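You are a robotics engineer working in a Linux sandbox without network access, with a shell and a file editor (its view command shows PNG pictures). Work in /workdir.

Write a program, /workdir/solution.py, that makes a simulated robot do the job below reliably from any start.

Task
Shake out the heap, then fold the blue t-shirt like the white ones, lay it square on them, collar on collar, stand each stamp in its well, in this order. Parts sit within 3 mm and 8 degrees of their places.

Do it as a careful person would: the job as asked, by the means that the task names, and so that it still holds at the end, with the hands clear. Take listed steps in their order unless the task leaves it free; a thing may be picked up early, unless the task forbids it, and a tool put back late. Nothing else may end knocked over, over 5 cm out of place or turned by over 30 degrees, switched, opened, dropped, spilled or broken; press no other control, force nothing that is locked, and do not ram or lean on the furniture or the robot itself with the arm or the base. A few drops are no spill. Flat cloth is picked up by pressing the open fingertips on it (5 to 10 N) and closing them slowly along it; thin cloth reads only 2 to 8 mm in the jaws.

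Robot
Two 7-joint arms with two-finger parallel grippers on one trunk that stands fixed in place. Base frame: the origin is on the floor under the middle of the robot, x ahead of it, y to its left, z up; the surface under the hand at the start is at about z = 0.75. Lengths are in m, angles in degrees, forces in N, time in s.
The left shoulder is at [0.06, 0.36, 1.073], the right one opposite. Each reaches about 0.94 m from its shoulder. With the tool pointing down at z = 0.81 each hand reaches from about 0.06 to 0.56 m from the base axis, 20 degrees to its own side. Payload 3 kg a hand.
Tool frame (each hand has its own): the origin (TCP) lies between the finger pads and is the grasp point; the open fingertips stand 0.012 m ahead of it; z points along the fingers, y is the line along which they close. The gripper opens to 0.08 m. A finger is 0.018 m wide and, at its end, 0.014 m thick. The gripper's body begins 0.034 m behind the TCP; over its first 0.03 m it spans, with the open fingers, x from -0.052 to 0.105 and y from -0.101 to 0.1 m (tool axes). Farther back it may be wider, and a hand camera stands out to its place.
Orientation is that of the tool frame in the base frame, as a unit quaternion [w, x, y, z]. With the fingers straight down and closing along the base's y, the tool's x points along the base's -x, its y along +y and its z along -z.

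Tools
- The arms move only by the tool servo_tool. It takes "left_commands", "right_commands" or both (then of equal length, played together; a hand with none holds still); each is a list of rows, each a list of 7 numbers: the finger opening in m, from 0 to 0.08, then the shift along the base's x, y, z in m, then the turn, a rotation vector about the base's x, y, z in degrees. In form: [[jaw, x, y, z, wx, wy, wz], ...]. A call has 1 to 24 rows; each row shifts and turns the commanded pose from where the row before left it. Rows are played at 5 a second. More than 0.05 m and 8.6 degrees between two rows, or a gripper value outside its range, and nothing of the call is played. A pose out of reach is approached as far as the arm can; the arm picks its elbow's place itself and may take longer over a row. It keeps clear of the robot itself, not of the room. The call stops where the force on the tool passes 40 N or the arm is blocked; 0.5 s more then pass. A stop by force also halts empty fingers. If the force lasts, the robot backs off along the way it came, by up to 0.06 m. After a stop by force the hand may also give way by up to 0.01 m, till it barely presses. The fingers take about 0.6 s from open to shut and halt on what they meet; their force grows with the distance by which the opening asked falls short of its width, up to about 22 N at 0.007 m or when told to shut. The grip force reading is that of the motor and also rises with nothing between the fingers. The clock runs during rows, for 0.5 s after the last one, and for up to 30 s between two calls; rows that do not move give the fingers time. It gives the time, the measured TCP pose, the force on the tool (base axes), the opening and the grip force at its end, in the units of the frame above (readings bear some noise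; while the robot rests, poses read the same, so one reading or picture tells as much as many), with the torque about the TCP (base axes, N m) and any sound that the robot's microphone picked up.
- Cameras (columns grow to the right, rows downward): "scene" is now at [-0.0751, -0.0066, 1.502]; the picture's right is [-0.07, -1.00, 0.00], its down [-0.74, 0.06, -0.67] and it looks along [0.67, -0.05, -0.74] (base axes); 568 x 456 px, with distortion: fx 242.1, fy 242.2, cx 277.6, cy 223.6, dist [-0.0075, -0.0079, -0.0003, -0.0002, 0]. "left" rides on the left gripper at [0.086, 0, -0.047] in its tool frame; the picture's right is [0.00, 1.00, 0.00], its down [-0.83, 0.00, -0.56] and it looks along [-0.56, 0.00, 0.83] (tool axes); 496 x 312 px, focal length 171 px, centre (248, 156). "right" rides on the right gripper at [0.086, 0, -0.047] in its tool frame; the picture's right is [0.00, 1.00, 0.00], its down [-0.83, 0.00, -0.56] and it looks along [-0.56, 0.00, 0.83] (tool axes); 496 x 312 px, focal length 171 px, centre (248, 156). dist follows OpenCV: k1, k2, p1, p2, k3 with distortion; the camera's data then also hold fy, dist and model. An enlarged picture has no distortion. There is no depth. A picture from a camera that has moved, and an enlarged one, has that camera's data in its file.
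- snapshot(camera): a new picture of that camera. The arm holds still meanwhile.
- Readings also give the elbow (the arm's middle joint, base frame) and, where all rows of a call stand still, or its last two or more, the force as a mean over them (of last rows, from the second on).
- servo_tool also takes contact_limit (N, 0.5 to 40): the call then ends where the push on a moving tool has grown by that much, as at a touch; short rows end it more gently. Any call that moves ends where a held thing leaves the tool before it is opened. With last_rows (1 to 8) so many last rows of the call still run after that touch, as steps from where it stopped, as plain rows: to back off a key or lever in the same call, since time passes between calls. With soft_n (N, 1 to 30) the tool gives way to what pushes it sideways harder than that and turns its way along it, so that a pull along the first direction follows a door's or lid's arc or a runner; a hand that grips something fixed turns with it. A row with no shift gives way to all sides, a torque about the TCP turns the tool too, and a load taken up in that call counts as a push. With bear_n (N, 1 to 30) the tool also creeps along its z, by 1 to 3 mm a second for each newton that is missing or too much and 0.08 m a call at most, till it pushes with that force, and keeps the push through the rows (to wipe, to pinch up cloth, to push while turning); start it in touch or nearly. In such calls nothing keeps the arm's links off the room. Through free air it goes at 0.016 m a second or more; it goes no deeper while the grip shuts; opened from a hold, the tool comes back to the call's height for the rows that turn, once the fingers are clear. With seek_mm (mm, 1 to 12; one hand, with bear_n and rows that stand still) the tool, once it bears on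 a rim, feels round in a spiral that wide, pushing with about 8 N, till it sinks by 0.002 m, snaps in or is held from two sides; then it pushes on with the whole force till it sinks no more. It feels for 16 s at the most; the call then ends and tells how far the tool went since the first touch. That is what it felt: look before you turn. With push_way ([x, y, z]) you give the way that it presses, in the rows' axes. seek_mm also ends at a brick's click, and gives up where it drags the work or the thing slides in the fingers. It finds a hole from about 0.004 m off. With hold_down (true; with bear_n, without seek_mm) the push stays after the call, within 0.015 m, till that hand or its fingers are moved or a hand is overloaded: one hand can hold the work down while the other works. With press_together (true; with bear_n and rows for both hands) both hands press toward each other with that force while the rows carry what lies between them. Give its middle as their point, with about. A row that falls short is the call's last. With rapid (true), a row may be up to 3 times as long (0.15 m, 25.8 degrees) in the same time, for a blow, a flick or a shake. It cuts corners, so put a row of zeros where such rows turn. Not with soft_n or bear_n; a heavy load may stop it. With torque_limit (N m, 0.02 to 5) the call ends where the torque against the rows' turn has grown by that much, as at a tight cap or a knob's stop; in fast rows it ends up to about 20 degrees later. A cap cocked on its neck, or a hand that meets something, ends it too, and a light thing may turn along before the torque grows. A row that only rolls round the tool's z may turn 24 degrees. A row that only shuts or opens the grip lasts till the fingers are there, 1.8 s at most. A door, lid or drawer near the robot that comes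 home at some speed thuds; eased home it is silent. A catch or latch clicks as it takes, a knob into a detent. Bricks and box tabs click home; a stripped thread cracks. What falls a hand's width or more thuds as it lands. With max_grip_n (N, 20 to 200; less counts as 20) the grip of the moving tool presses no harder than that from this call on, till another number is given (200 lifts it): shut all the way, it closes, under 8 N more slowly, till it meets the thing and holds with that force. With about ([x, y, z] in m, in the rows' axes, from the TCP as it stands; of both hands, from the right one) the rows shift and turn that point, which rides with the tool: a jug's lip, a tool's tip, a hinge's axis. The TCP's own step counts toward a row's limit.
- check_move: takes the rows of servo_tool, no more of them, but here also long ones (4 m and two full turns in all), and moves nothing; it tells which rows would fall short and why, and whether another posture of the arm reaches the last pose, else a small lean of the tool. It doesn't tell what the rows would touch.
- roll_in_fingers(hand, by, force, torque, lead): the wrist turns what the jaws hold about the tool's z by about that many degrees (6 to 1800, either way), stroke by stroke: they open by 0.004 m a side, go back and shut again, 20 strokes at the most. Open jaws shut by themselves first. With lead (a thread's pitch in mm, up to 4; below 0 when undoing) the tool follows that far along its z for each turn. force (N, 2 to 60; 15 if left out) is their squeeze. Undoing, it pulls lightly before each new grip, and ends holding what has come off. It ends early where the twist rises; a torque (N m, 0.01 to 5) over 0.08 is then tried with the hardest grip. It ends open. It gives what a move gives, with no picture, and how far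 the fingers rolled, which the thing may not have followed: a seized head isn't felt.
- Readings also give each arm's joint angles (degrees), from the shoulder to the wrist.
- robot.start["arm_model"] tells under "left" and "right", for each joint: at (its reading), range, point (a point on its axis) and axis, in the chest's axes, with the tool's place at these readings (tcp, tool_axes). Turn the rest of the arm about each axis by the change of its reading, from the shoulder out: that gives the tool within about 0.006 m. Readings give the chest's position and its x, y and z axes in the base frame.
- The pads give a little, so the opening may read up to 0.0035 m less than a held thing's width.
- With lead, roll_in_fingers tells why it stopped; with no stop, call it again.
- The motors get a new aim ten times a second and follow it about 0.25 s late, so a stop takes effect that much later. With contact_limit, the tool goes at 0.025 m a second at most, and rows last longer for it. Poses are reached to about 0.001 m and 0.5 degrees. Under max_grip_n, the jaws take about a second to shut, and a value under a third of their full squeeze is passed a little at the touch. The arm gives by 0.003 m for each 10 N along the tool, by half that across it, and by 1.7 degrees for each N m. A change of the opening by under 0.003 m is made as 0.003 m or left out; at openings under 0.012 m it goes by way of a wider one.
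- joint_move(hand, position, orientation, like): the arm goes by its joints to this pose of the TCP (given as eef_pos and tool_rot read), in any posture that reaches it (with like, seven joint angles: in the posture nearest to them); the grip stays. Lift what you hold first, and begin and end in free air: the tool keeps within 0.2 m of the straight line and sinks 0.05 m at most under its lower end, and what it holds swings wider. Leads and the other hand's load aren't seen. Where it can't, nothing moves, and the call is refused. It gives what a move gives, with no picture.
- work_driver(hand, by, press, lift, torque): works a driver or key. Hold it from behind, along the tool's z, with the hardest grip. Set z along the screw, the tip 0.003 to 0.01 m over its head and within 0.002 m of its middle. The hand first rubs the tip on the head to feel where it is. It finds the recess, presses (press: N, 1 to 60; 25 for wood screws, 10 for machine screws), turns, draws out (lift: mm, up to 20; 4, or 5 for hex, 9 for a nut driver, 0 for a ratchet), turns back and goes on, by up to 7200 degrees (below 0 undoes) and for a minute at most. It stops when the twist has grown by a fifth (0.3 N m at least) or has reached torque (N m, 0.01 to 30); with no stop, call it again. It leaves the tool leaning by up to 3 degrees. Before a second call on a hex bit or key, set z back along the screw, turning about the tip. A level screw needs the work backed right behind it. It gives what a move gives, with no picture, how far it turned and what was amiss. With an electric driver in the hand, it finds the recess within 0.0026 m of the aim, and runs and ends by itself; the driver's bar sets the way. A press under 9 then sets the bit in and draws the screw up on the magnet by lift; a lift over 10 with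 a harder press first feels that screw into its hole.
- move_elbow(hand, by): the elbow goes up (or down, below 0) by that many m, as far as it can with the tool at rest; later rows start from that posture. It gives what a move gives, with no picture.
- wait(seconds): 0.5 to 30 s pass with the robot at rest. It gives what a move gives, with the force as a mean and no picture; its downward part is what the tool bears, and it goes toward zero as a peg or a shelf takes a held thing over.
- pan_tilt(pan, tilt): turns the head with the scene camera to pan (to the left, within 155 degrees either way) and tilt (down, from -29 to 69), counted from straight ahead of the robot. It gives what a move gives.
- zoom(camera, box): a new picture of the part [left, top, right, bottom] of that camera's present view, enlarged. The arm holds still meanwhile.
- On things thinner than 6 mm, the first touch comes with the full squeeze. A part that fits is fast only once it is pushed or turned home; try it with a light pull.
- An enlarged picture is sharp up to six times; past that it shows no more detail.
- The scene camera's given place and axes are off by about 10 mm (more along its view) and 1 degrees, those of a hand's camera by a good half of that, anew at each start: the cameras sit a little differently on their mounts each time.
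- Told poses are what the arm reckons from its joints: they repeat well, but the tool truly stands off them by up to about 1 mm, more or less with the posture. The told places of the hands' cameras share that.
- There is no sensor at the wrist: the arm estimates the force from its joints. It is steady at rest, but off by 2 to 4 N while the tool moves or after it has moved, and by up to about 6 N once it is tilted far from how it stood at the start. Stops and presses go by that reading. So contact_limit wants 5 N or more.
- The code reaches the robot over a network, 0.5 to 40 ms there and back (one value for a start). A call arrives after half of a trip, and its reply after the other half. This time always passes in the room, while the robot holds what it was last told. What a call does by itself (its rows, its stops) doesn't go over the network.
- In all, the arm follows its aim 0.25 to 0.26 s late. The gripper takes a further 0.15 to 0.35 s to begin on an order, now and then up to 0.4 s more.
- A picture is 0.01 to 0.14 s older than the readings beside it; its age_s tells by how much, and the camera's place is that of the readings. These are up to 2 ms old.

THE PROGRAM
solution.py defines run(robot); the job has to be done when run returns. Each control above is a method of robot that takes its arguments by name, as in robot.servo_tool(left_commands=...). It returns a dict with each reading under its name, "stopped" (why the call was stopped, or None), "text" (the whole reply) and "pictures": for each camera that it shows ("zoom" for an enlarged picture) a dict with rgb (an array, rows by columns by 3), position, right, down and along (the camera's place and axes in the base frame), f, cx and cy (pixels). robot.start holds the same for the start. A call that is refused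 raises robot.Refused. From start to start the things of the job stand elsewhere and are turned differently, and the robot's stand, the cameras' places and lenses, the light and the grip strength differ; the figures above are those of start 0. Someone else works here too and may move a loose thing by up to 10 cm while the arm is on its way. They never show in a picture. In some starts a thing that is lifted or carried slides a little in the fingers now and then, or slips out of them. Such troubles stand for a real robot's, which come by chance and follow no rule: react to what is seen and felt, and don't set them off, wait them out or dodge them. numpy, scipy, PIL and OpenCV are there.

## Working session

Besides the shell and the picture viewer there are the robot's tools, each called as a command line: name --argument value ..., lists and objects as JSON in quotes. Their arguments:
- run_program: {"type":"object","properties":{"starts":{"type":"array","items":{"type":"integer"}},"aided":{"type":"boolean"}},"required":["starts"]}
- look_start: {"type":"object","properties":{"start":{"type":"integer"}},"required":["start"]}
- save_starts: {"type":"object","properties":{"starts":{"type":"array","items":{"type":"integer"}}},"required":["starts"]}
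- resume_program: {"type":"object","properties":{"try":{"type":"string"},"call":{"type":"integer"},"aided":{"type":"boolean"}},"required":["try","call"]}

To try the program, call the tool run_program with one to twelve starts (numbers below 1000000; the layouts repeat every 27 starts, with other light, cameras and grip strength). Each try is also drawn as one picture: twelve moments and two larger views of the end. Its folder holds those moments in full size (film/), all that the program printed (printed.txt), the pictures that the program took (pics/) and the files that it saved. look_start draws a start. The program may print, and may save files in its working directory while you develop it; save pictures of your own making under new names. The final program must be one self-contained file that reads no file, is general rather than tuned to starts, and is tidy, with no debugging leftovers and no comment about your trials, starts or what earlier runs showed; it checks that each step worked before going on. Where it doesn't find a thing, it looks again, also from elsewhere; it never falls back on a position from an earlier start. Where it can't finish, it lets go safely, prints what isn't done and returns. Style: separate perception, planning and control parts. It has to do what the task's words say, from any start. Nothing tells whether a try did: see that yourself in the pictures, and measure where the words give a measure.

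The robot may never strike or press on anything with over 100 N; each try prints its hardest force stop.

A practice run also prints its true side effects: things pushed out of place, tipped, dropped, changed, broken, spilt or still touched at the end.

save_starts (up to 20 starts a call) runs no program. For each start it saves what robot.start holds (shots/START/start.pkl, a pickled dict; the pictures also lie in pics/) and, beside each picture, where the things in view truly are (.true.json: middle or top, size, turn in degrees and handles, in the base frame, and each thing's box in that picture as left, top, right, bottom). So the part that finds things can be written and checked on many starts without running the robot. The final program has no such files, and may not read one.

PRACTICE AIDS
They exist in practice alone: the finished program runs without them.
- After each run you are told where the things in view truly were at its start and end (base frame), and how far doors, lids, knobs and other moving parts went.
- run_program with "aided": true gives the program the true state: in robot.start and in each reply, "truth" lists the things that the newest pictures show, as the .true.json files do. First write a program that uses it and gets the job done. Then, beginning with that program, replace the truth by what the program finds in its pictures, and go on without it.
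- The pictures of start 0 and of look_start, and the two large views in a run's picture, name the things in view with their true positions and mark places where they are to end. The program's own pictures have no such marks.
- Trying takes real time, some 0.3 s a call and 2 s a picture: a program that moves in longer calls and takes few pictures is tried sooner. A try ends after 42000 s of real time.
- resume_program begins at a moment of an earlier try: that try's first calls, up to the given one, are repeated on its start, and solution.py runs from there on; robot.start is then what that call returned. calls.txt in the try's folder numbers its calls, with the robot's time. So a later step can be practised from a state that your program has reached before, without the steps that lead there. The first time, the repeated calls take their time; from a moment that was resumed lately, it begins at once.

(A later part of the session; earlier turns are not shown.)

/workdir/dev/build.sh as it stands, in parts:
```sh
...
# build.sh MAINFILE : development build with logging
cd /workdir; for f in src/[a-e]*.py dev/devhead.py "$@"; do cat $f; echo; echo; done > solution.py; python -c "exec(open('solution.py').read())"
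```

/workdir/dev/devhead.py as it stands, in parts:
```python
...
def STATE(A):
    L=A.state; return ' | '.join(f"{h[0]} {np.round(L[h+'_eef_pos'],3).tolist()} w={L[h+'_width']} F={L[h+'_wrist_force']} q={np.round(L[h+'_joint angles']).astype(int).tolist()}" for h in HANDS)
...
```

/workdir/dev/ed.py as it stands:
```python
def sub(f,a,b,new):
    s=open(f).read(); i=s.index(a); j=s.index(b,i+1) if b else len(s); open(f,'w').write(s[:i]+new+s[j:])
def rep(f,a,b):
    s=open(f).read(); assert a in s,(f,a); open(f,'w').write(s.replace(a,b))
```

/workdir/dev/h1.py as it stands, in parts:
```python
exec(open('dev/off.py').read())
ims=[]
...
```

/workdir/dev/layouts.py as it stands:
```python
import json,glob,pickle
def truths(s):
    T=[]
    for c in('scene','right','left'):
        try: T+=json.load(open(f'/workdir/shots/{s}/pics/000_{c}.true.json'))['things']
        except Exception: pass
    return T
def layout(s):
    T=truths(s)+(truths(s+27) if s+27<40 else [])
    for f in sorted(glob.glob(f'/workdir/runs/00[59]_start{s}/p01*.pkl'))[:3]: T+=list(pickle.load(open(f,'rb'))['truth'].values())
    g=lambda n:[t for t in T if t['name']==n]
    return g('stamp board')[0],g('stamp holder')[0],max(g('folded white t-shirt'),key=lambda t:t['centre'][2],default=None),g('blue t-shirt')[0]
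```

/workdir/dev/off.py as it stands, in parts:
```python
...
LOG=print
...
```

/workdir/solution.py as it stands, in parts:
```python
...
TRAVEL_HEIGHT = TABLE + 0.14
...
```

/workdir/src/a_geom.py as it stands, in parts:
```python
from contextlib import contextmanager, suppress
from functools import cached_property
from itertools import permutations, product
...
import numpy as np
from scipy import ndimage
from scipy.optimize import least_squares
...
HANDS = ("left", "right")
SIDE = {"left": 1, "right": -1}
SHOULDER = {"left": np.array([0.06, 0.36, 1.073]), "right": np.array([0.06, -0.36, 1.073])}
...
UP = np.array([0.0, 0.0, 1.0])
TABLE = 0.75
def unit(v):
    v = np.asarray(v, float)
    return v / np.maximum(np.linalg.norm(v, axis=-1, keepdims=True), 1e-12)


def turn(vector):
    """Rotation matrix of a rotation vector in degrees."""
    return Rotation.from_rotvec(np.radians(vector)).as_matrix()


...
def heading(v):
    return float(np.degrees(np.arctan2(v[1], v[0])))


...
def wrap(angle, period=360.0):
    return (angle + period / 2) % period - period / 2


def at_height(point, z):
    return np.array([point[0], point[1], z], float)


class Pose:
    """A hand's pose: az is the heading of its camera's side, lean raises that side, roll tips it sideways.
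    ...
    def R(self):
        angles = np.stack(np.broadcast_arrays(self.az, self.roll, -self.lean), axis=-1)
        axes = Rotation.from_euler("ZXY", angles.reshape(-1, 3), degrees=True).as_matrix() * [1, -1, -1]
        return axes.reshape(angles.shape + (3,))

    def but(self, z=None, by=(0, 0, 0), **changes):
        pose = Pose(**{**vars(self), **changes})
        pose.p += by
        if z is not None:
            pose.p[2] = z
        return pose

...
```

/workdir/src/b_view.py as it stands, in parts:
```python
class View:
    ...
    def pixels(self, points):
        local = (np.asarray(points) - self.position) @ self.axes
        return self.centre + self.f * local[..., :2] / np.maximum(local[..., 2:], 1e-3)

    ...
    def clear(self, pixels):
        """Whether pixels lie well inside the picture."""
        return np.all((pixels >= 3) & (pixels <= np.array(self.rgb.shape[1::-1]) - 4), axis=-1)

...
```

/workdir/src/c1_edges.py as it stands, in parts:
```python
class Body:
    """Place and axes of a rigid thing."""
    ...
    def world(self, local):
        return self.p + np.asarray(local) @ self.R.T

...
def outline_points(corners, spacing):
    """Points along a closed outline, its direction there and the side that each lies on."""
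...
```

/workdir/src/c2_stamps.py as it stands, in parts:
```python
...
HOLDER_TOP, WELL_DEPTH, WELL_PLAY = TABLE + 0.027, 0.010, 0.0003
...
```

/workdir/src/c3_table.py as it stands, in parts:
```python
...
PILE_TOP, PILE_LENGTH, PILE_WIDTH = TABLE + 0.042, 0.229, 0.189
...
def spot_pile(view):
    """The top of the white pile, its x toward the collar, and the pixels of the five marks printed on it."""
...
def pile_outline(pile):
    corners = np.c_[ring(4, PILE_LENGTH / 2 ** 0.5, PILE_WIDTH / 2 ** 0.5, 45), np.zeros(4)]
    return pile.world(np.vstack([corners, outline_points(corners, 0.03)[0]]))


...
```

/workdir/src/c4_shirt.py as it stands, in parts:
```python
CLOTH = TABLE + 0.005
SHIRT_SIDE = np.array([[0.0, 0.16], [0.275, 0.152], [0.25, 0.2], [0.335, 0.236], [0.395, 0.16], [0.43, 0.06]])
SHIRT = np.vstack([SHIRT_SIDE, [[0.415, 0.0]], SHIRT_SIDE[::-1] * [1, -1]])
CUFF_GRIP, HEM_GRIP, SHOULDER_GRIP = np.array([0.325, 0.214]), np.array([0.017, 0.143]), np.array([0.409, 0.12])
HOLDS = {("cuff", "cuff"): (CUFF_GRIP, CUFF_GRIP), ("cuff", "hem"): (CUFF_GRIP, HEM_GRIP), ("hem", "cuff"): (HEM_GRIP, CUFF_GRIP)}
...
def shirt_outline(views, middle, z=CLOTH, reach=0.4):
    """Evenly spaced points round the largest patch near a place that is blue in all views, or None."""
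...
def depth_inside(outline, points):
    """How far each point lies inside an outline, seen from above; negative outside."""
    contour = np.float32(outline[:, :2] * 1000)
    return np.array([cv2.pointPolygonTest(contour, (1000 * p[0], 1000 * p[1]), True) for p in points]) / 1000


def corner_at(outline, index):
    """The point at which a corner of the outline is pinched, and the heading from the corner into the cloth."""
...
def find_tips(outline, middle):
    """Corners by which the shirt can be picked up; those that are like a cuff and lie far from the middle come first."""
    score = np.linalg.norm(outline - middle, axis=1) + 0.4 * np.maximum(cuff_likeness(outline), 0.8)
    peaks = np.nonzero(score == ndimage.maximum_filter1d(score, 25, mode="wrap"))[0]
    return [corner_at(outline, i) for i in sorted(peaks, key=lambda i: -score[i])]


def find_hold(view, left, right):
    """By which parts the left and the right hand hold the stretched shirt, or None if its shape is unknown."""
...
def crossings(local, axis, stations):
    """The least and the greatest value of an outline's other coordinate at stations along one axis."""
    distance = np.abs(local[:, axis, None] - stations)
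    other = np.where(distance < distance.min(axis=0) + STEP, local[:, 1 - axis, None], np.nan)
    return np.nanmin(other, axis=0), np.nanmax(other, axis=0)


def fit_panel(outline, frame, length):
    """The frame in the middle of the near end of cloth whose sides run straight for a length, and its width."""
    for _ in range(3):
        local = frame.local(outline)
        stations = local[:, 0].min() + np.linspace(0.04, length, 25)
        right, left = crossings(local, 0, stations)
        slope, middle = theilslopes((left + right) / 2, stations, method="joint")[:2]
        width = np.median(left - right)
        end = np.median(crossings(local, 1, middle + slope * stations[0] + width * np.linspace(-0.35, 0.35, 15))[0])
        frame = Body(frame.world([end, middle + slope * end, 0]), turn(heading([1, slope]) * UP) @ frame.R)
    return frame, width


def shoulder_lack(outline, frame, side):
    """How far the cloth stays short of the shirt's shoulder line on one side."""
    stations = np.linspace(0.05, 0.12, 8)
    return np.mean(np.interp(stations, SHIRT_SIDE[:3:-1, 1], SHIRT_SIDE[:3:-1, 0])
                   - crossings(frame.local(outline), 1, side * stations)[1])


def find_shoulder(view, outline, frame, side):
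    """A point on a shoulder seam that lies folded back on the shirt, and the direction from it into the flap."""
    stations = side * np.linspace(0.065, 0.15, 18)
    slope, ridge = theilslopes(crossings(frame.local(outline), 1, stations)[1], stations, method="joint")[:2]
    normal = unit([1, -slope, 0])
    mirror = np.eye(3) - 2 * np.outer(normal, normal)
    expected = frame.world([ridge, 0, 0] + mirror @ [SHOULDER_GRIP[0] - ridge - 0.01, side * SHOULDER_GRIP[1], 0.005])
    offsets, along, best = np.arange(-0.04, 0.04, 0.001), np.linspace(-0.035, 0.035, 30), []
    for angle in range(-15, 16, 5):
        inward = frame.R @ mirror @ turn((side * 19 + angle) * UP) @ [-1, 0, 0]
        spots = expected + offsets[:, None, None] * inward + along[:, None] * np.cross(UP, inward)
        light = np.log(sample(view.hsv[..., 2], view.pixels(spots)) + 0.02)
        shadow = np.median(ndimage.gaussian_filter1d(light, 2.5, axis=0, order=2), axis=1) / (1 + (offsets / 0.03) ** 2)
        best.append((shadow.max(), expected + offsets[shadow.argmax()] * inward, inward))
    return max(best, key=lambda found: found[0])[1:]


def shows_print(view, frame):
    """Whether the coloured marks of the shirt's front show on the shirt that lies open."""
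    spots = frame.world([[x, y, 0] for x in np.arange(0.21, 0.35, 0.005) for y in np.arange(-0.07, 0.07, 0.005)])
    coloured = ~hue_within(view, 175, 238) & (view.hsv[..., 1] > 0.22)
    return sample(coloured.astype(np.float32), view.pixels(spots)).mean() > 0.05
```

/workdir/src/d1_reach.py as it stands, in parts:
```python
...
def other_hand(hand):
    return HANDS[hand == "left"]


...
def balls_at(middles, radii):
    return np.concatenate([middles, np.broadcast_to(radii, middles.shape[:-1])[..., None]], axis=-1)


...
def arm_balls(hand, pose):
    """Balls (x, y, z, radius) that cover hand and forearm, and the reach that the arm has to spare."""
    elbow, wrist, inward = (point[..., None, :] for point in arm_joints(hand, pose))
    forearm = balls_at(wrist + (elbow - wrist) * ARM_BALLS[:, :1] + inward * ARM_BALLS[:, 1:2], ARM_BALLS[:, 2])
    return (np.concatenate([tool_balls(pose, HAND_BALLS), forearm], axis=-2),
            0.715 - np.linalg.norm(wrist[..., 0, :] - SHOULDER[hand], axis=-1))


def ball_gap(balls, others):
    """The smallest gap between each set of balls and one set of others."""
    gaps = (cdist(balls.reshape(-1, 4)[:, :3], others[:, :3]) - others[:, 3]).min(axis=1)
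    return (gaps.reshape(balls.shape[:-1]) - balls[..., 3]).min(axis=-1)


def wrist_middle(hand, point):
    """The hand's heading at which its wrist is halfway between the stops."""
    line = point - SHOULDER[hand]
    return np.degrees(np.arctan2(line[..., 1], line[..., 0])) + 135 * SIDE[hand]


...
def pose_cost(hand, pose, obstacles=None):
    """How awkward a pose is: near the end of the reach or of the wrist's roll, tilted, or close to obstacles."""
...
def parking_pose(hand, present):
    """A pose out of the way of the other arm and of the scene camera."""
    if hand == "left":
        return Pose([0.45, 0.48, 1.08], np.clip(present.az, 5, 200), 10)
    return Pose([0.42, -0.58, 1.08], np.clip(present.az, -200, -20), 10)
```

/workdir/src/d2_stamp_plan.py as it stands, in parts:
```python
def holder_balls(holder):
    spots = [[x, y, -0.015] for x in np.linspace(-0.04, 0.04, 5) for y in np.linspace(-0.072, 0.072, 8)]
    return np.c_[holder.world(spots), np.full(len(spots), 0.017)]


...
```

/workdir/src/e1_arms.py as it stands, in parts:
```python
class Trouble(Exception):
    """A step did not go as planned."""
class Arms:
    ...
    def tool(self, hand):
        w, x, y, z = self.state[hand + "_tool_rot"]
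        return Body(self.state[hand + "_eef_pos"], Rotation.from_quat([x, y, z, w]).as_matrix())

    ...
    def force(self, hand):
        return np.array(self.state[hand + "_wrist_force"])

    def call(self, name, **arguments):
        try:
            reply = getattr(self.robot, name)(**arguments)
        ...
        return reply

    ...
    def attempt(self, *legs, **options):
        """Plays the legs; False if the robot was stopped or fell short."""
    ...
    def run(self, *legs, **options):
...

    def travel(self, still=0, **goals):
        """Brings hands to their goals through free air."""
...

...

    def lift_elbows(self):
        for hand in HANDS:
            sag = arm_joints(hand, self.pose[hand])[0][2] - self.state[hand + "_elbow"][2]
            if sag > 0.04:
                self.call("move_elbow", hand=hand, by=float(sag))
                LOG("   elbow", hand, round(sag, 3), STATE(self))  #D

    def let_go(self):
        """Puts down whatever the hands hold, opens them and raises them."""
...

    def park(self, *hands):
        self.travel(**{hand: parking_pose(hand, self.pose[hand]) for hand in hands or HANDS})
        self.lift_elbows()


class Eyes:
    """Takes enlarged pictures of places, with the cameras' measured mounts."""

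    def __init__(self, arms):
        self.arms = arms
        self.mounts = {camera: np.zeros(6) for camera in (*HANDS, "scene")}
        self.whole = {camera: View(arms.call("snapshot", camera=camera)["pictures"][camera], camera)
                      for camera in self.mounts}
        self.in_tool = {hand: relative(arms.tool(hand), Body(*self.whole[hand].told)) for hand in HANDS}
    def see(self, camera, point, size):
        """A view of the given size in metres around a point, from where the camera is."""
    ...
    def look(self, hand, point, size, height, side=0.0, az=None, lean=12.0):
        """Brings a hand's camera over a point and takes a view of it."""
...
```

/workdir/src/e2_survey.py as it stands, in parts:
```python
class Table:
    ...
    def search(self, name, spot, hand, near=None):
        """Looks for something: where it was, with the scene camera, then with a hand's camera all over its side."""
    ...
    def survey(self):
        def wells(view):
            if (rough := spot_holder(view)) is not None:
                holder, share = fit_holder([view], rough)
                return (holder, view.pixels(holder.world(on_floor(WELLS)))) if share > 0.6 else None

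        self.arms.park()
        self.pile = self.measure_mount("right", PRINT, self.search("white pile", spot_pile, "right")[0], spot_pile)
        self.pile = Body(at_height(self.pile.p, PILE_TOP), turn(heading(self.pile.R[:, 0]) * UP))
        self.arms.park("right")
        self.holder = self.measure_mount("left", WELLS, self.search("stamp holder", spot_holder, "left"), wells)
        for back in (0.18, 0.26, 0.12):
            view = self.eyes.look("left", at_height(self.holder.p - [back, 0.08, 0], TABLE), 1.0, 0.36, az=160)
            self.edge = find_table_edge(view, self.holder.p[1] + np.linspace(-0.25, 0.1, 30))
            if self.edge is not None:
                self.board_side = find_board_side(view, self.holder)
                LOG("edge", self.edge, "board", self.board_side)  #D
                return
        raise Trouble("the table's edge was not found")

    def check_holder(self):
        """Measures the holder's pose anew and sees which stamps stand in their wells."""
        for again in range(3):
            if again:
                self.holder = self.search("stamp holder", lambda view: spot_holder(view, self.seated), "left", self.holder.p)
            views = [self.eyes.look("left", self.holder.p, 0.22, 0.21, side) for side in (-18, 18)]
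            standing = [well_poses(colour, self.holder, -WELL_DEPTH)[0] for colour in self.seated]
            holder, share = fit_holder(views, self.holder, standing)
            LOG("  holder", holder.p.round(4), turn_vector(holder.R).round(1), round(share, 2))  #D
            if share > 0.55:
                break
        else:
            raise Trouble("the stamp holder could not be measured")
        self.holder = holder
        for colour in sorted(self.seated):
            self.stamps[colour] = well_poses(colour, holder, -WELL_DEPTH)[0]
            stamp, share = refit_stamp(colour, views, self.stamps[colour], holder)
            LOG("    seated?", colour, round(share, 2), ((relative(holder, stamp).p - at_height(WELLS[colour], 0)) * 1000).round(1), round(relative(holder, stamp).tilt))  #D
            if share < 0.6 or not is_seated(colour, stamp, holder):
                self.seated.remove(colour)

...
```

View /workdir/v/b.png

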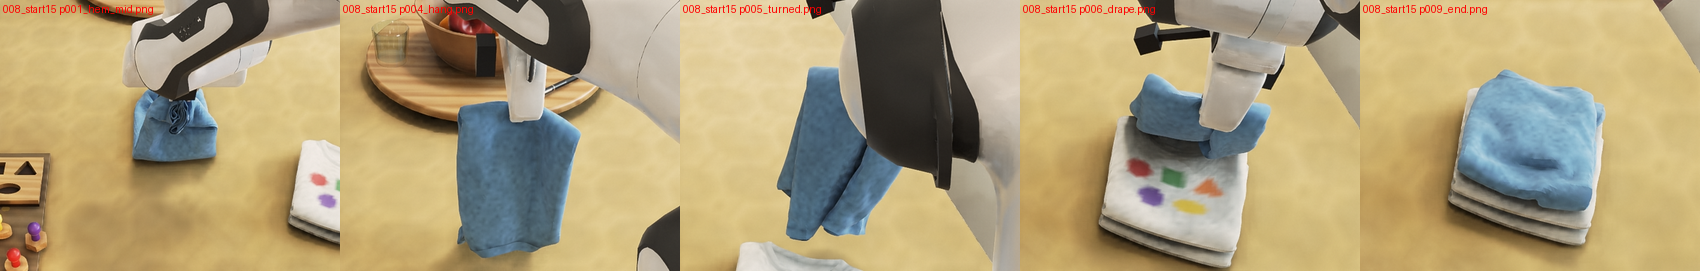

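```bash
cd /workdir; python - <<'E'
exec(open('dev/ed.py').read())
sub('src/c4_shirt.py','def fit_panel','def shoulder_lack','''def fit_panel(outline, frame, length, edges):
    """The frame at the near end of cloth whose sides run straight for a length.

    edges tells for one side (1: left, -1: right) or both how far from the frame's axis it lies at a station."""
    for _ in range(3):
        local = frame.local(outline)
        stations = np.linspace(0.04, length, 25)
        seen = dict(zip((-1, 1), crossings(local, 0, local[:, 0].min() + stations)))
        axis = np.mean([seen[side] - side * edge(stations) for side, edge in edges.items()], axis=0)
        slope, middle = theilslopes(axis, stations, method="joint")[:2]
        end = np.median(crossings(local, 1, np.linspace(seen[-1][0] + 0.02, seen[1][0] - 0.02, 15))[0])
        frame = Body(frame.world([end, middle, 0]), turn(heading([1, slope]) * UP) @ frame.R)
    return frame


def side_edge(outline, frame, side, stations):
    """How far the cloth reaches to one side of the frame's axis at stations along it."""
    return side * crossings(frame.local(outline), 0, stations)[side > 0]


''')
rep('src/c4_shirt.py','[0.335, 0.236], [0.395, 0.16], [0.43, 0.06]]','[0.33, 0.236], [0.39, 0.16], [0.425, 0.06]]')
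rep('src/c4_shirt.py','[[0.415, 0.0]]','[[0.41, 0.0]]')
rep('src/c4_shirt.py','np.array([0.409, 0.12])','np.array([0.404, 0.12])')
rep('src/c4_shirt.py','SHOULDER_GRIP[0] - ridge - 0.01','SHOULDER_GRIP[0] - ridge - 0.005')
E
cat > src/d3_shirt_plan.py <<'E'
OPEN_EDGE = Polynomial([0.158, -0.02])
FOLDED_EDGE = Polynomial([0.086, 0.027])
TILTS = np.array(list(product((0, 8, 16, 22, 28, 34, 40, 46), (0, -15, 15))))
COST_LIMIT = 12.0


@dataclass
class Grip:
    """The path of the fingertips from a pinch on, the opening before it, and the hand's wished heading."""
    path: np.ndarray
    jaw: float
    az: float
    slack: float = 45.0
    period: float = 180.0


def grip_options(hand, grip, present, obstacles):
    """Ways in which a hand can follow a grip, best first: cost, poses and the balls that cover the arm at each."""
    az = np.round(wrist_middle(hand, grip.path[0]) / 15) * 15 + grip.az % 15 + np.arange(-180, 166, 15)
    lean, roll = TILTS.T[:, :, None]
    tips = 0.012 * np.cos(np.radians(lean)) + 0.008 * np.sin(np.radians(lean))
    poses = Pose(grip.path + tips[..., None] * UP, az[:, None, None], lean, roll, grip.jaw)
    balls = arm_balls(hand, poses)[0]
    cost = pose_cost(hand, poses, obstacles) + 500 * np.maximum(0, TABLE + 0.05 - balls[..., :5, 2].min(axis=-1))
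    cost[:, (TILTS[:, 0] > 40) | (TILTS[:, 1] != 0), 0] = np.inf
    options, points = [], np.arange(len(grip.path))
    for i, urge in product(range(len(az)), (0, 1.5)):
        best = np.argmin(cost[i] - urge * lean / 40, axis=0)
        total = (0.7 * cost[i, best, points].max() + 0.8 * cost[i, best[0], 0] + abs(az[i] - present.az) / 300
                 + (wrap(az[i] - grip.az, grip.period) / grip.slack) ** 2)
        path = [Pose(poses.p[tilt, j], az[i], *TILTS[tilt], grip.jaw) for j, tilt in enumerate(best)]
        options.append((total, path, balls[i, best, points]))
    return sorted(options, key=lambda option: option[0])[:24]


def plan_grips(grips, present, obstacles):
    """The cost and each hand's poses for doing the grips, one for a hand, at the same time."""
    options = [grip_options(hand, grip, present[hand], obstacles) for hand, grip in grips.items()]
    best = (np.inf, None)
    for choice in product(*options):
        cost = sum(option[0] for option in choice)
        if len(choice) == 2 and cost < best[0]:
            gap = min(ball_gap(first, second) for first, second in zip(choice[0][2], choice[1][2]))
            cost += 40 * max(0, 0.06 - gap) + 1000 * max(0, 0.038 - gap)
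        if cost < best[0]:
            best = (cost, {hand: option[1] for hand, option in zip(grips, choice)})
    return best


def share_out(grips, present, obstacles):
    """Plans in playing order: both grips at once if the arms can do that, else one after the other."""
    cost, plan = min((plan_grips(dict(zip(hands, grips)), present, obstacles) for hands in permutations(HANDS, len(grips))),
                     key=lambda planned: planned[0])
    LOG("    plan", round(cost, 1), {h[0]: (round(q[0].az), [int(p.lean) for p in q]) for h, q in plan.items()})  #D
    if len(grips) == 2 and cost > COST_LIMIT:
        return [plan for grip in grips for plan in share_out([grip], present, obstacles)]
    if cost > 2 * COST_LIMIT:
        raise Trouble("the shirt lies out of reach")
    return [plan]


def tip_grip(hand, point, inward):
    """Pinches a corner so that the cloth will lead toward the other hand when both point ahead."""
    return Grip(np.array([at_height(point, TABLE + 0.001), at_height(point, TABLE + 0.06)]), 0.035,
                inward + (70 if hand == "left" else -90), period=360)


def arc(start, end, height):
    angles = np.linspace(0, np.pi, 7)[:, None]
    return start + (end - start) * (1 - np.cos(angles)) / 2 + height * np.linalg.norm(end - start) / 2 * np.sin(angles) * UP


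def folding_place(edge, board_side, obstacles):
    """Where the open shirt is best laid: its hem on the table, its collar in reach, and clear of other things."""
    def cost(hem):
        overlap = np.maximum(0, depth_inside(hem + SHIRT, obstacles) + obstacles[:, 3] + 0.012)
        reach = [np.linalg.norm(hem + spot - SHOULDER[hand][:2]) for hand, spot in
                 (("left", (0.39, 0.12)), ("right", (0.39, 0.0)), ("left", (0.3, 0.02)))]
        return np.sum((overlap / 0.02) ** 2) + np.sum((np.maximum(0, np.array(reach) - 0.81) / 0.02) ** 2) + ((hem[0] - edge - 0.05) / 0.04) ** 2

    spots = [np.array([edge + x, board_side - y]) for x in np.arange(0.0, 0.13, 0.01) for y in np.arange(0.17, 0.27, 0.01)]
    return Body(at_height(min(spots, key=cost), CLOTH), np.eye(3))


def holding_pose(hand, point):
    """The pose in which a hand holds cloth up at a point."""
    line = np.asarray(point) - SHOULDER[hand]
    reach = np.linalg.norm(line[:2])
    lean = np.interp(reach, (0.55, 0.88), (0, 40)) + np.interp(point[2], (0.85, 1.35), (0, np.interp(reach, (0.35, 0.6), (10, 50))))
    return Pose(point, heading(line) + 5 * SIDE[hand], lean, jaw=0)


def holding_leg(middle, width, step):
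    return {**{hand: holding_pose(hand, np.add(middle, [0, SIDE[hand] * width / 2, 0])) for hand in HANDS}, "step": step}


def shoulder_grip(frame, side, seam, inward):
    """Turns a shoulder that lies folded back on the shirt over to its place."""
    goal = frame.world([SHOULDER_GRIP[0] - 0.012, side * SHOULDER_GRIP[1], 0.006])
    return Grip(arc(at_height(seam + 0.008 * inward, TABLE + 0.004), goal, 0.8), 0.03, heading(inward), 35)


def side_grips(outline, frame, side, edge, obstacles):
    """Folds over the sleeve and the hem's corner on one side, as far as they stick out."""
    local = frame.local(outline) * [1, side, 1]
    sleeve = np.argmax(np.where(local[:, 0] > 0.22, local[:, 1] + 0.15 * local[:, 0], -1))
    hem = np.argmax(np.where((local[:, 0] < 0.15) & (outline[:, 0] > edge + 0.002), local[:, 1] - 0.7 * local[:, 0], -1))
    grips = []
    for index, insets in ((sleeve, ((0.003, 0.022), (-0.005, 0.038), (-0.015, 0.054))), (hem, ((-0.018, 0.014),))):
        excess = local[index, 1] - FOLDED_EDGE(local[index, 0])
        starts = [frame.world((local[index] - [*inset, 0]) * [1, side, 1]) for inset in insets]
        start = max(starts, key=lambda spot: min(0.03, ball_gap(balls_at(spot[None] + 0.01 * UP, 0), obstacles)))
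        if excess > 0.05:
            way = 2 * (side * frame.local(start)[1] - FOLDED_EDGE(local[index, 0]) - 0.01)
        else:
            way = 2 * excess
        if excess > 0.014:
            goal = at_height(start - side * way * frame.R[:, 1], TABLE + 0.016)
            grips.append(Grip(arc(at_height(start, TABLE + 0.001), goal, 0.85), 0.035, heading(frame.R[:, 0]), 60))
    return grips


def hem_grip(outline, frame, edge):
    """Folds the lower part of the long strip up toward the collar."""
    crease = frame.local(outline)[:, 0].max() - PILE_LENGTH - 0.016
    start = max(0.018, edge + 0.016 - frame.p[0])
    path = arc(frame.world([start, 0, -0.001]), frame.world([2 * crease - start, 0, 0.03]), 0.75)
    return Grip(path, 0.055, heading(frame.R[:, 0]), 10)


def stacking_poses(packet, pile):
    """The right hand's poses that take the packet by its fold, hang it up, turn it round and drape it on the pile."""
    def poses(frame, az, spots):
        upright = [Pose(frame.world([x, 0, z]), heading(frame.R[:, 0]) + az, jaw=0) for x, z in spots]
        return [min((pose.but(roll=roll) for roll in range(-30, 31, 6)), key=lambda q: pose_cost("right", q)) for pose in upright]

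    return (poses(packet, -90, ((0.016, 0.014), (0.035, 0.09), (0.08, 0.19), (0.1, 0.29))),
            poses(pile, -270, ((0.16, 0.25), (0.15, 0.2), (0.08, 0.175), (0.0, 0.118), (-0.096, 0.026))))
E
cat > src/e4_shirt.py <<'E'
class ClothHands:
    """Pinches, carries and releases cloth."""

    def __init__(self, table):
        self.table, self.arms, self.eyes = table, table.arms, table.eyes

    def holding(self):
        return [hand for hand in HANDS if self.arms.pose[hand].jaw == 0 and self.arms.width(hand) > 0.0012]

    def obstacles(self):
        board = [[self.table.edge + x, self.table.board_side + 0.008, TABLE, 0.008] for x in np.arange(0.05, 0.36, 0.03)]
        return np.vstack([self.table.obstacles(), board])

    def press(self, poses):
        """Sets the open fingertips on the cloth till they press on it."""
        arms = self.arms
        arms.travel(still=1, **{hand: pose.but(by=0.018 * UP) for hand, pose in poses.items()})
        free = {hand: arms.force(hand)[2] for hand in poses}
        for _ in range(4):
            arms.attempt({**poses, "step": 0.006})
            push = {hand: arms.force(hand)[2] - free[hand] for hand in poses}
            LOG("    press", {h[0]: (arms.tool(h).p.round(4).tolist(), round(float(f), 1)) for h, f in push.items()})  #D
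            poses = {hand: arms.pose[hand].but(by=0.0003 * (force - 8) * UP) for hand, force in push.items() if not 4 < force < 16}
            if not poses:
                return

    def carry(self, plan):
        """Pinches the cloth at the first of each hand's poses and follows the others."""
        self.press({hand: poses[0] for hand, poses in plan.items()})
        legs = [{**{hand: pose.but(jaw=0) for hand, pose in zip(plan, poses)}, "step": 0.04}
                for poses in list(zip(*plan.values()))[1:]]
        self.arms.attempt({hand: self.arms.pose[hand].but(jaw=0) for hand in plan}, *legs, max_grip_n=200)
        LOG("    carried", {h[0]: self.arms.width(h) for h in plan})  #D

    def release(self, *hands, jaw=0.035):
        opened = {hand: self.arms.pose[hand].but(jaw=jaw) for hand in hands}
        self.arms.attempt(opened, {hand: pose.but(z=max(pose.p[2], TRAVEL_HEIGHT)) for hand, pose in opened.items()})

    def fold(self, grips):
        for plan in share_out(grips, self.arms.pose, self.obstacles()):
            self.arms.park(*[hand for hand in HANDS if hand not in plan])
            self.carry(plan)
            self.release(*plan)

    def top_view(self, middle, size, z=CLOTH):
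        """A view of the whole shirt from the right hand's camera, and the shirt's outline."""
        self.arms.park("left")
        for _ in range(4):
            view = self.eyes.look("right", at_height(middle, z), size, 0.92 * size, az=0, lean=24)
            outline = shirt_outline([view], middle, z)
            if outline is None:
                outline = self.table.search("blue shirt", lambda seen: shirt_outline([seen], [0.6, -0.2], z, 0.6), "right")
            elif view.clear(view.pixels(outline + 0.03 * (outline - outline.mean(axis=0)))).all():
                return view, outline
            middle, size = (outline.min(axis=0) + outline.max(axis=0)) / 2, min(0.6, size + 0.04)
        raise Trouble("the blue shirt could not be seen whole")


class Unfolding(ClothHands):
    """Shakes the heap out and lays the shirt open, face down, with its collar away from the robot."""

    def __init__(self, table):
        super().__init__(table)
        self.place = folding_place(table.edge, table.board_side, self.obstacles())
        self.middle = np.array([max(table.edge + 0.2, 0.56), self.place.p[1], CLOTH])
        LOG("place", self.place.p.round(3), "edge", table.edge)  #D

    def take_tip(self, hand, tips):
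        """Pinches the first of the tips that the hand reaches; whether it then holds cloth."""
        other_arm = arm_balls(other_hand(hand), self.arms.pose[other_hand(hand)])[0] + [0, 0, 0, 0.04]
        for point, inward in tips:
            cost, plan = plan_grips({hand: tip_grip(hand, point, inward)}, self.arms.pose, np.vstack([self.obstacles(), other_arm]))
            LOG("  tip", hand, point.round(3), round(inward), "cost", round(cost, 1), round(plan[hand][0].az), plan[hand][0].lean, NEAR(point))  #D
            if cost < COST_LIMIT and point[0] > self.table.edge + 0.02:
                self.carry(plan)
                return hand in self.holding()
        return False

    def pick_up(self, toward):
        """Takes the shirt by a cuff or another corner, if possible on the side that toward points to."""
        view, outline = self.top_view(self.middle, 0.44)
        middle, size = outline.mean(axis=0), np.ptp(outline, axis=0).max() + 0.08
        if size < 0.38:
            views = [self.eyes.look("right", middle, size, 0.36, side, az=0) for side in (-20, 20)]
            outline = shirt_outline([view, *views], middle)
        if outline is None:
            raise Trouble("the blue shirt was moved")
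        tips = find_tips(outline, middle - 0.08 * toward)
        hand = "left" if np.linalg.norm((tips[0][0] - SHOULDER["left"])[:2]) < 0.83 else "right"
        self.arms.park(other_hand(hand))
        self.take_tip(hand, tips)
        return hand

    def hang(self, hand, spot):
        """Lets the shirt hang from one hand over a spot and shakes it."""
        heights = (0.55, 0.62, 0.55, 0.62, 0.55)
        legs = [{hand: holding_pose(hand, at_height(spot, TABLE + height)), "step": 0.1} for height in heights]
        self.arms.run({hand: holding_pose(hand, at_height(self.middle, TABLE + 0.35)), "step": 0.08}, *legs)

    def trail(self, hand, start, way, end_height):
        """Hangs the shirt up and lets it trail on the table along a way."""
        self.hang(hand, start)
        spots = ((start, 0.51), (start + 0.3 * way, 0.43), (start + way, end_height))
        self.arms.run(*[{hand: holding_pose(hand, at_height(spot, TABLE + height)), "step": 0.06} for spot, height in spots])

    def put_down(self, hand):
        """Lays the shirt down with the held corner toward the left hand."""
        self.trail(hand, self.middle + [0.14, -0.06, 0], np.array([-0.25, 0.15, 0]), 0.035)
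        self.release(hand)

    def take_lowest(self, hand):
        """The free hand takes the corner that hangs lowest from the other one."""
        holder = other_hand(hand)
        start, way = self.middle + [0.09, -0.04 * SIDE[holder], 0], np.array([-0.28, 0.17 * SIDE[holder], 0])
        self.arms.park(hand)
        self.trail(holder, start, way, 0.26)
        outline = shirt_outline([self.eyes.look(hand, start + 0.15 * way, 0.34, 0.32, az=0, lean=24)], start, reach=0.25)
        if outline is None:
            raise Trouble("the shirt does not trail on the table")
        return self.take_tip(hand, [corner_at(outline, np.argmin(outline @ way))])

    def stretch(self):
        """Holds the shirt taut between the hands and shakes it; returns their distance and the parts they hold."""
        arms, middle = self.arms, np.array([self.middle[0] - 0.09, self.middle[1], TABLE + 0.5])
        width = np.clip(np.linalg.norm(arms.pose["left"].p - arms.pose["right"].p) + 0.03, 0.3, 0.4)
        arms.run(holding_leg(middle, width, 0.08))
        apart = {hand: arms.pose[hand].but(by=[0, SIDE[hand] * (0.56 - width) / 2, 0]) for hand in HANDS}
        arms.attempt({**apart, "step": 0.01}, contact_limit=5.5)
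        width = arms.tool("left").p[1] - arms.tool("right").p[1] - 0.015
        arms.run(*[holding_leg(middle + [shift, 0, shift], width, 0.14) for shift in (0, 0.05, -0.03, 0.05, -0.03, 0)])
        for _ in range(3):
            arms.call("wait", seconds=0.5)
            view = self.eyes.see("scene", middle - 0.17 * UP, 0.62)
            if hold := find_hold(view, arms.tool("left").p, arms.tool("right").p):
                return width, hold
        return width, None

    def lay(self, width, end, height):
        """Draws the stretched shirt over the table, away from the robot."""
        spots = ((-0.39, 0.41, 0.08), (-0.34, 0.28, 0.06), (-0.1, 0.09, 0.06), (0, height, 0.04))
        self.arms.run(*[holding_leg([end + x, self.middle[1], TABLE + z], width, step) for x, z, step in spots])

    def take_free_sleeve(self, hand, width):
        """Lays out the shirt held by a cuff and the hem, and moves the hand from the hem to the other cuff."""
        self.lay(width, self.middle[0] + 0.14, 0.075)
        self.release(hand)
        near = self.middle + [-0.05, 0.07 * SIDE[hand], 0]
        outline = shirt_outline([self.eyes.look(hand, near, 0.36, 0.33, az=0, lean=24)], near, reach=0.25)
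        if outline is not None:
            way = np.where(outline[:, 0] < self.middle[0], outline @ [-1, SIDE[hand], 0], -np.inf)
            self.take_tip(hand, [corner_at(outline, np.argmax(way))])

    def hold_by_cuffs(self, toward):
        """Changes grip till the shirt hangs from both cuffs; returns the distance of the hands."""
        newest = "left"
        for _ in range(14):
            holding = self.holding()
            LOG(" holding", holding, STATE(self.arms))  #D
            with suppress(Trouble):
                if not holding:
                    newest = self.pick_up(toward)
                    if self.holding() == ["right"]:
                        self.put_down("right")
                        toward = unit([-1, 0.6, 0])
                elif len(holding) == 1:
                    newest = other_hand(holding[0])
                    if not self.take_lowest(newest):
                        self.arms.park(newest)
                else:
                    width, hold = self.stretch()
                    if hold == ("cuff", "cuff"):
                        return width
                    if hold:
                        newest = HANDS[hold.index("hem")]
                        self.take_free_sleeve(newest, width)
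                    elif newest in self.holding():
                        self.release(other_hand(newest))
        raise Trouble("the shirt could not be taken by its cuffs")

    def open_out(self):
        """Turns the shoulders over till the shirt lies open; returns its frame and whether it lies face up."""
        frame = self.place
        for _ in range(4):
            view, outline = self.top_view(frame.world([0.21, 0, 0]), 0.54)
            frame = fit_panel(outline, frame, 0.19, {1: OPEN_EDGE, -1: OPEN_EDGE})
            width = np.median(np.ptp(crossings(frame.local(outline), 0, np.linspace(0.04, 0.2, 9)), axis=0))
            lack = {side: shoulder_lack(outline, frame, side) for side in (1, -1)}
            LOG("  open", frame.p.round(3), round(heading(frame.R[:, 0])), "width", width.round(3), np.round(list(lack.values()), 3))  #D
            if not 0.28 < width < 0.34:
                break
            if max(lack.values()) < 0.025:
                return frame, shows_print(view, frame)
            close = self.eyes.see("right", frame.world([0.28, 0, 0]), 0.28)
            self.fold([shoulder_grip(frame, side, *find_shoulder(close, outline, frame, side)) for side in lack if lack[side] > 0.02])
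        raise Trouble("the shirt did not come to lie open")

    def lay_open(self, toward):
        width = self.hold_by_cuffs(toward)
        self.lay(width, self.place.p[0] + 0.31, 0.05)
        self.release(*HANDS)
        return self.open_out()

    def free_hands(self):
        """Lays down what the hands still hold in the middle of the free table."""
        if len(self.holding()) == 2:
            self.arms.attempt(holding_leg(at_height(self.middle, TABLE + 0.45), 0.32, 0.06))
            self.release("right")
        for hand in self.holding():
            with suppress(Trouble):
                self.arms.park(other_hand(hand))
                self.put_down(hand)
        self.arms.let_go()


class Folding(ClothHands):
    """Folds the open shirt and lays it on the pile."""

    def fold_sides(self, frame):
        """Returns the long strip's frame and outline."""
        edges = {1: OPEN_EDGE, -1: OPEN_EDGE}
        outline = self.top_view(frame.world([0.21, 0, 0]), 0.54)[1]
        for side in (1, -1):
            frame = fit_panel(outline, frame, 0.21, edges)
            for _ in range(3):
                grips = side_grips(outline, frame, side, self.table.edge, self.obstacles())
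                LOG("  side", side, frame.p.round(3), round(heading(frame.R[:, 0])), (side_edge(outline, frame, side, np.arange(0.02, 0.41, 0.06)) * 1000).round(), len(grips))  #D
                if not grips:
                    break
                self.fold(grips)
                outline = self.top_view(frame.world([0.21, 0, 0]), 0.54)[1]
                frame = fit_panel(outline, frame, 0.21, {-side: edges[-side]})
            edges[side] = FOLDED_EDGE
        return fit_panel(outline, frame, 0.34, edges), outline

    def fold_hem(self, frame, outline):
        """Returns the frame at the middle of the packet's fold."""
        for _ in range(3):
            self.fold([hem_grip(outline, frame, self.table.edge)])
            outline = self.top_view(frame.world([0.3, 0, 0]), 0.4)[1]
            frame = fit_panel(outline, frame, 0.14, {1: FOLDED_EDGE, -1: FOLDED_EDGE})
            LOG("  packet", frame.p.round(3), round(heading(frame.R[:, 0])), frame.local(outline).min(0).round(3), frame.local(outline).max(0).round(3))  #D
            if frame.local(outline)[:, 0].max() < 0.38:
                return frame
        raise Trouble("the hem could not be folded up")

    def stack(self, packet):
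        arms, table = self.arms, self.table
        table.find_pile()
        lift, drape = stacking_poses(packet, table.pile)
        self.carry({"right": [lift[0].but(jaw=0.05, roll=0), *lift[1:]]})
        if not self.holding():
            raise Trouble("the folded shirt was not picked up")
        self.eyes.see("scene", lift[-1].p - 0.1 * UP, 0.35)  #D
        arms.run({"right": drape[0], "spin": 8.4})
        seen = spot_pile(self.eyes.see("right", table.pile.p, 0.34))
        LOG("  pile while hanging", seen and table.pile.local(seen[0].p).round(4))  #D
        arms.run(*[{"right": pose, "step": 0.03} for pose in drape[1:]])
        LOG("  set", STATE(arms))  #D
        self.release("right", jaw=0.05)
        outline = self.top_view(table.pile.p, 0.36, PILE_TOP + 0.01)[1]
        LOG("  stacked", table.pile.local(outline).min(0).round(3), table.pile.local(outline).max(0).round(3), TRUTH.get("blue t-shirt", {}).get("top_z"))  #D
E
python - <<'E'
exec(open('dev/ed.py').read())
rep('src/a_geom.py','from functools','from dataclasses import dataclass\nfrom functools')
rep('src/a_geom.py','from scipy import ndimage','from numpy.polynomial import Polynomial\nfrom scipy import ndimage')
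sub('src/e1_arms.py','    def park(self','class Eyes','''    def park(self, *hands):
        goals = {hand: parking_pose(hand, self.pose[hand]) for hand in hands}
        if goals := {hand: goal for hand, goal in goals.items() if np.linalg.norm(goal.p - self.pose[hand].p) > 0.01}:
            self.travel(**goals)
            self.lift_elbows(*goals)


''')
rep('src/e1_arms.py','''    def lift_elbows(self):
        for hand in HANDS:''','''    def lift_elbows(self, *hands):
        for hand in hands:''')
rep('src/e3_stamps.py','lift_elbows()','lift_elbows("left")')
rep('src/e2_survey.py','self.arms.park()','self.arms.park(*HANDS)')
rep('src/e2_survey.py','    def check_holder','''    def find_pile(self):
        self.pile = self.search("white pile", spot_pile, "right", self.pile.p)[0]

    def check_holder''')
open('dev/devhead.py','a').write('''def NEAR(p):
    t=TRUTH.get('blue t-shirt')
    if not t: return ''
    d=np.linalg.norm(np.array(t['own_corners'])[:,:2]-p[:2],axis=1); return f'corner {d.argmin()} at {d.min()*1000:.0f}'
''')
E
cat > /tmp/t.py <<'E'
exec(open('dev/off.py').read()); exec(open('dev/layouts.py').read()); import time
out=[]; LOG=lambda *a: out.append(f"{a[1]}"+''.join(f" {h}{v[0]}/{v[1][0]}-{max(v[1])}" for h,v in a[2].items()))
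for s in range(27):
    b,h,p,sh=layout(s)
    if p is None: continue
    o=np.array(b['centre'][:2])-[0.576,0.126]; edge=0.375+o[0]; bs=0.031+o[1]
    pile=Body(at_height(p['centre'],PILE_TOP),turn(wrap(p['yaw']+90)*UP)); holder=Body(at_height(h['centre'],HOLDER_TOP),np.eye(3))
    ob=np.vstack([balls_at(pile_outline(pile)-0.015*UP,0.015),holder_balls(holder),[[edge+x,bs+0.008,TABLE,0.008] for x in np.arange(0.05,0.36,0.03)]])
    t=time.time(); fr=folding_place(edge,bs,ob); out.clear()
    ol=fr.world(outline_points(np.c_[SHIRT,np.zeros(13)],0.002)[0]); pres={'left':Pose([0.45,0.48,1.08],5),'right':Pose([0.5,-0.2,1.1],0)}
    try:
        share_out([shoulder_grip(fr,sd,fr.world([0.225,sd*0.12,0]),unit([1,-sd*0.35,0])) for sd in(1,-1)],pres,ob); out.append('|')
        for sd in(1,-1): share_out(side_grips(ol,fr,sd,edge,ob),pres,ob); out.append('|')
        share_out([hem_grip(ol,fr,edge)],pres,ob)
    except Exception as e: out.append(repr(e))
    A,B=stacking_poses(Body(fr.world([0.21,0,0]),fr.R),pile)
    print(s,o.round(2),(fr.p[:2]-[edge,bs]).round(2),' '.join(out),'st %.1f'%max(pose_cost('right',q) for q in A+B))
print(time.time()-t)
E
python /tmp/t.py
```

```text
0 [0. 0.] [ 0.04 -0.2 ] 1.1 l-34/28-28 r19/0-0 | 0.8 r0/8-8 l0/28-28 | 0.8 r0/0-0 l0/28-28 | 0.0 r0/0-0 st 0.0
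1 [-0.05 -0.05] [ 0.   -0.23] 1.2 l-34/28-28 r19/0-0 | 1.7 r-45/16-16 l0/28-28 | 0.9 r0/0-0 l-15/28-28 | 0.8 l0/0-28 st 0.0
2 [0.05 0.  ] [ 0.   -0.22] 1.5 l-34/28-40 r19/0-0 | 0.9 r15/8-8 l0/28-28 | 0.8 r0/0-0 l0/28-28 | 0.0 r0/0-0 st 0.0
3 [ 0.   -0.05] [ 0.   -0.22] 1.1 l-34/28-28 r19/0-0 | 0.9 r15/0-0 l0/28-28 | 0.9 r0/0-0 l-15/28-28 | 0.0 r0/0-0 st 0.0
4 [0.   0.15] [ 0.05 -0.24] 1.1 l-34/28-28 r19/0-0 | 1.7 l-30/0-16 r15/28-28 | 0.8 r0/0-0 l0/28-28 | 0.0 r0/0-0 st 0.0
5 [0.05 0.1 ] [ 0.   -0.23] 1.1 l-34/28-28 r19/0-0 | 2.6 l-45/16-16 r0/28-28 | 1.7 r-150/16-16 l0/28-28 | 0.0 r0/0-0 st 0.3
6 [0.05 0.05] [ 0.   -0.23] 1.1 l-34/28-28 r19/0-0 | 2.2 r45/16-16 l0/28-28 | 0.8 r0/0-0 l0/28-28 | 0.0 r0/0-0 st 0.0
7 [0. 0.] [ 0.   -0.23] 1.1 l-34/28-28 r19/0-0 | 1.7 r-45/16-16 l0/28-28 | 0.8 r0/0-0 l0/28-28 | 0.0 r0/0-0 st 0.0
9 [ 0.05 -0.05] [ 0.   -0.21] 3.7 l-34/28-46 r19/0-0 | 1.7 r-45/16-16 l0/28-28 | 1.1 r0/0-0 l-30/28-28 | 0.0 r0/0-0 st 0.0
10 [0.05 0.1 ] [ 0.01 -0.22] 1.1 l-34/28-28 r19/0-0 | 1.8 l30/0-16 r0/28-28 | 0.8 r0/0-0 l0/28-28 | 0.0 r0/0-0 st 0.0
11 [0.05 0.  ] [ 0.   -0.22] 1.5 l-34/28-40 r19/0-0 | 0.9 r15/8-8 l0/28-28 | 0.8 r0/0-0 l0/28-28 | 0.0 r0/0-0 st 0.0
12 [0. 0.] [ 0.   -0.23] 1.1 l-34/28-28 r19/0-0 | 1.7 r-45/16-16 l0/28-28 | 0.8 r0/0-0 l0/28-28 | 0.0 r0/0-0 st 0.0
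14 [0.1 0. ] [ 0.  -0.2] 5.9 l-34/28-46 r19/0-16 | 13.0 r60/34-34 l15/28-28 6.6 r30/28-28 0.0 r0/0-0 | 1.4 r0/0-0 l-30/28-28 | 0.0 r0/0-0 st 0.4
15 [-0.05  0.1 ] [ 0.06 -0.23] 1.1 l-34/28-28 r19/0-0 | 0.8 l0/0-8 r0/28-28 | 1.6 r-150/8-8 l0/28-28 | 0.0 r0/0-0 st 0.1
16 [0.1  0.15] [ 0.   -0.24] 1.4 l-34/28-34 r19/0-16 | 7.7 l240/8-28 r30/28-28 | 1.2 r0/0-8 l-15/28-28 | 0.1 r0/0-16 st 0.1
17 [-0.05  0.  ] [ 0.05 -0.22] 1.1 l-34/28-28 r19/0-0 | 0.8 r0/0-0 l0/28-28 | 0.8 r0/0-0 l0/28-28 | 0.0 r0/0-0 st 0.0
19 [0. 0.] [ 0.   -0.23] 1.1 l-34/28-28 r19/0-0 | 1.7 r-45/16-16 l0/28-28 | 0.8 r0/0-0 l0/28-28 | 0.0 r0/0-0 st 0.0
20 [0.1 0.1] [ 0.   -0.22] 1.8 l-34/28-46 r19/0-16 | 9.6 l270/28-28 r-15/28-28 | 1.1 r0/0-8 l-15/28-28 | 0.0 r0/0-8 st 0.1
21 [-0.1  0. ] [ 0.05 -0.24] 1.1 l-34/28-28 r19/0-0 | 0.8 r0/0-0 l0/28-28 | 0.8 r0/0-0 l0/28-28 | 0.2 l0/0-22 st 0.0
22 [0.   0.05] [ 0.01 -0.24] 1.1 l-34/28-28 r19/0-0 | 2.0 r-60/8-8 l0/28-28 | 0.8 r0/0-0 l0/28-28 | 0.0 r0/0-0 st 0.0
23 [0.   0.05] [ 0.01 -0.24] 1.1 l-34/28-28 r19/0-0 | 2.0 r-60/8-8 l0/28-28 | 0.8 r0/0-0 l0/28-28 | 0.0 r0/0-0 st 0.0
24 [ 0.   -0.05] [ 0.   -0.22] 1.1 l-34/28-28 r19/0-0 | 0.9 r15/0-0 l0/28-28 | 0.9 r0/0-0 l-15/28-28 | 0.0 r0/0-0 st 0.0
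25 [-0.1  -0.05] [ 0.04 -0.24] 1.2 l-34/28-28 r4/0-0 | 0.9 r-15/0-0 l0/28-28 | 1.7 r-150/8-8 l-15/28-28 | 0.8 l0/0-28 st 0.0
26 [0.   0.05] [ 0.01 -0.23] 1.1 l-34/28-28 r19/0-0 | 1.5 r-45/0-0 l0/28-28 | 0.9 r-15/0-0 l0/28-28 | 0.0 r0/0-0 st 0.0
1.6618297100067139
```

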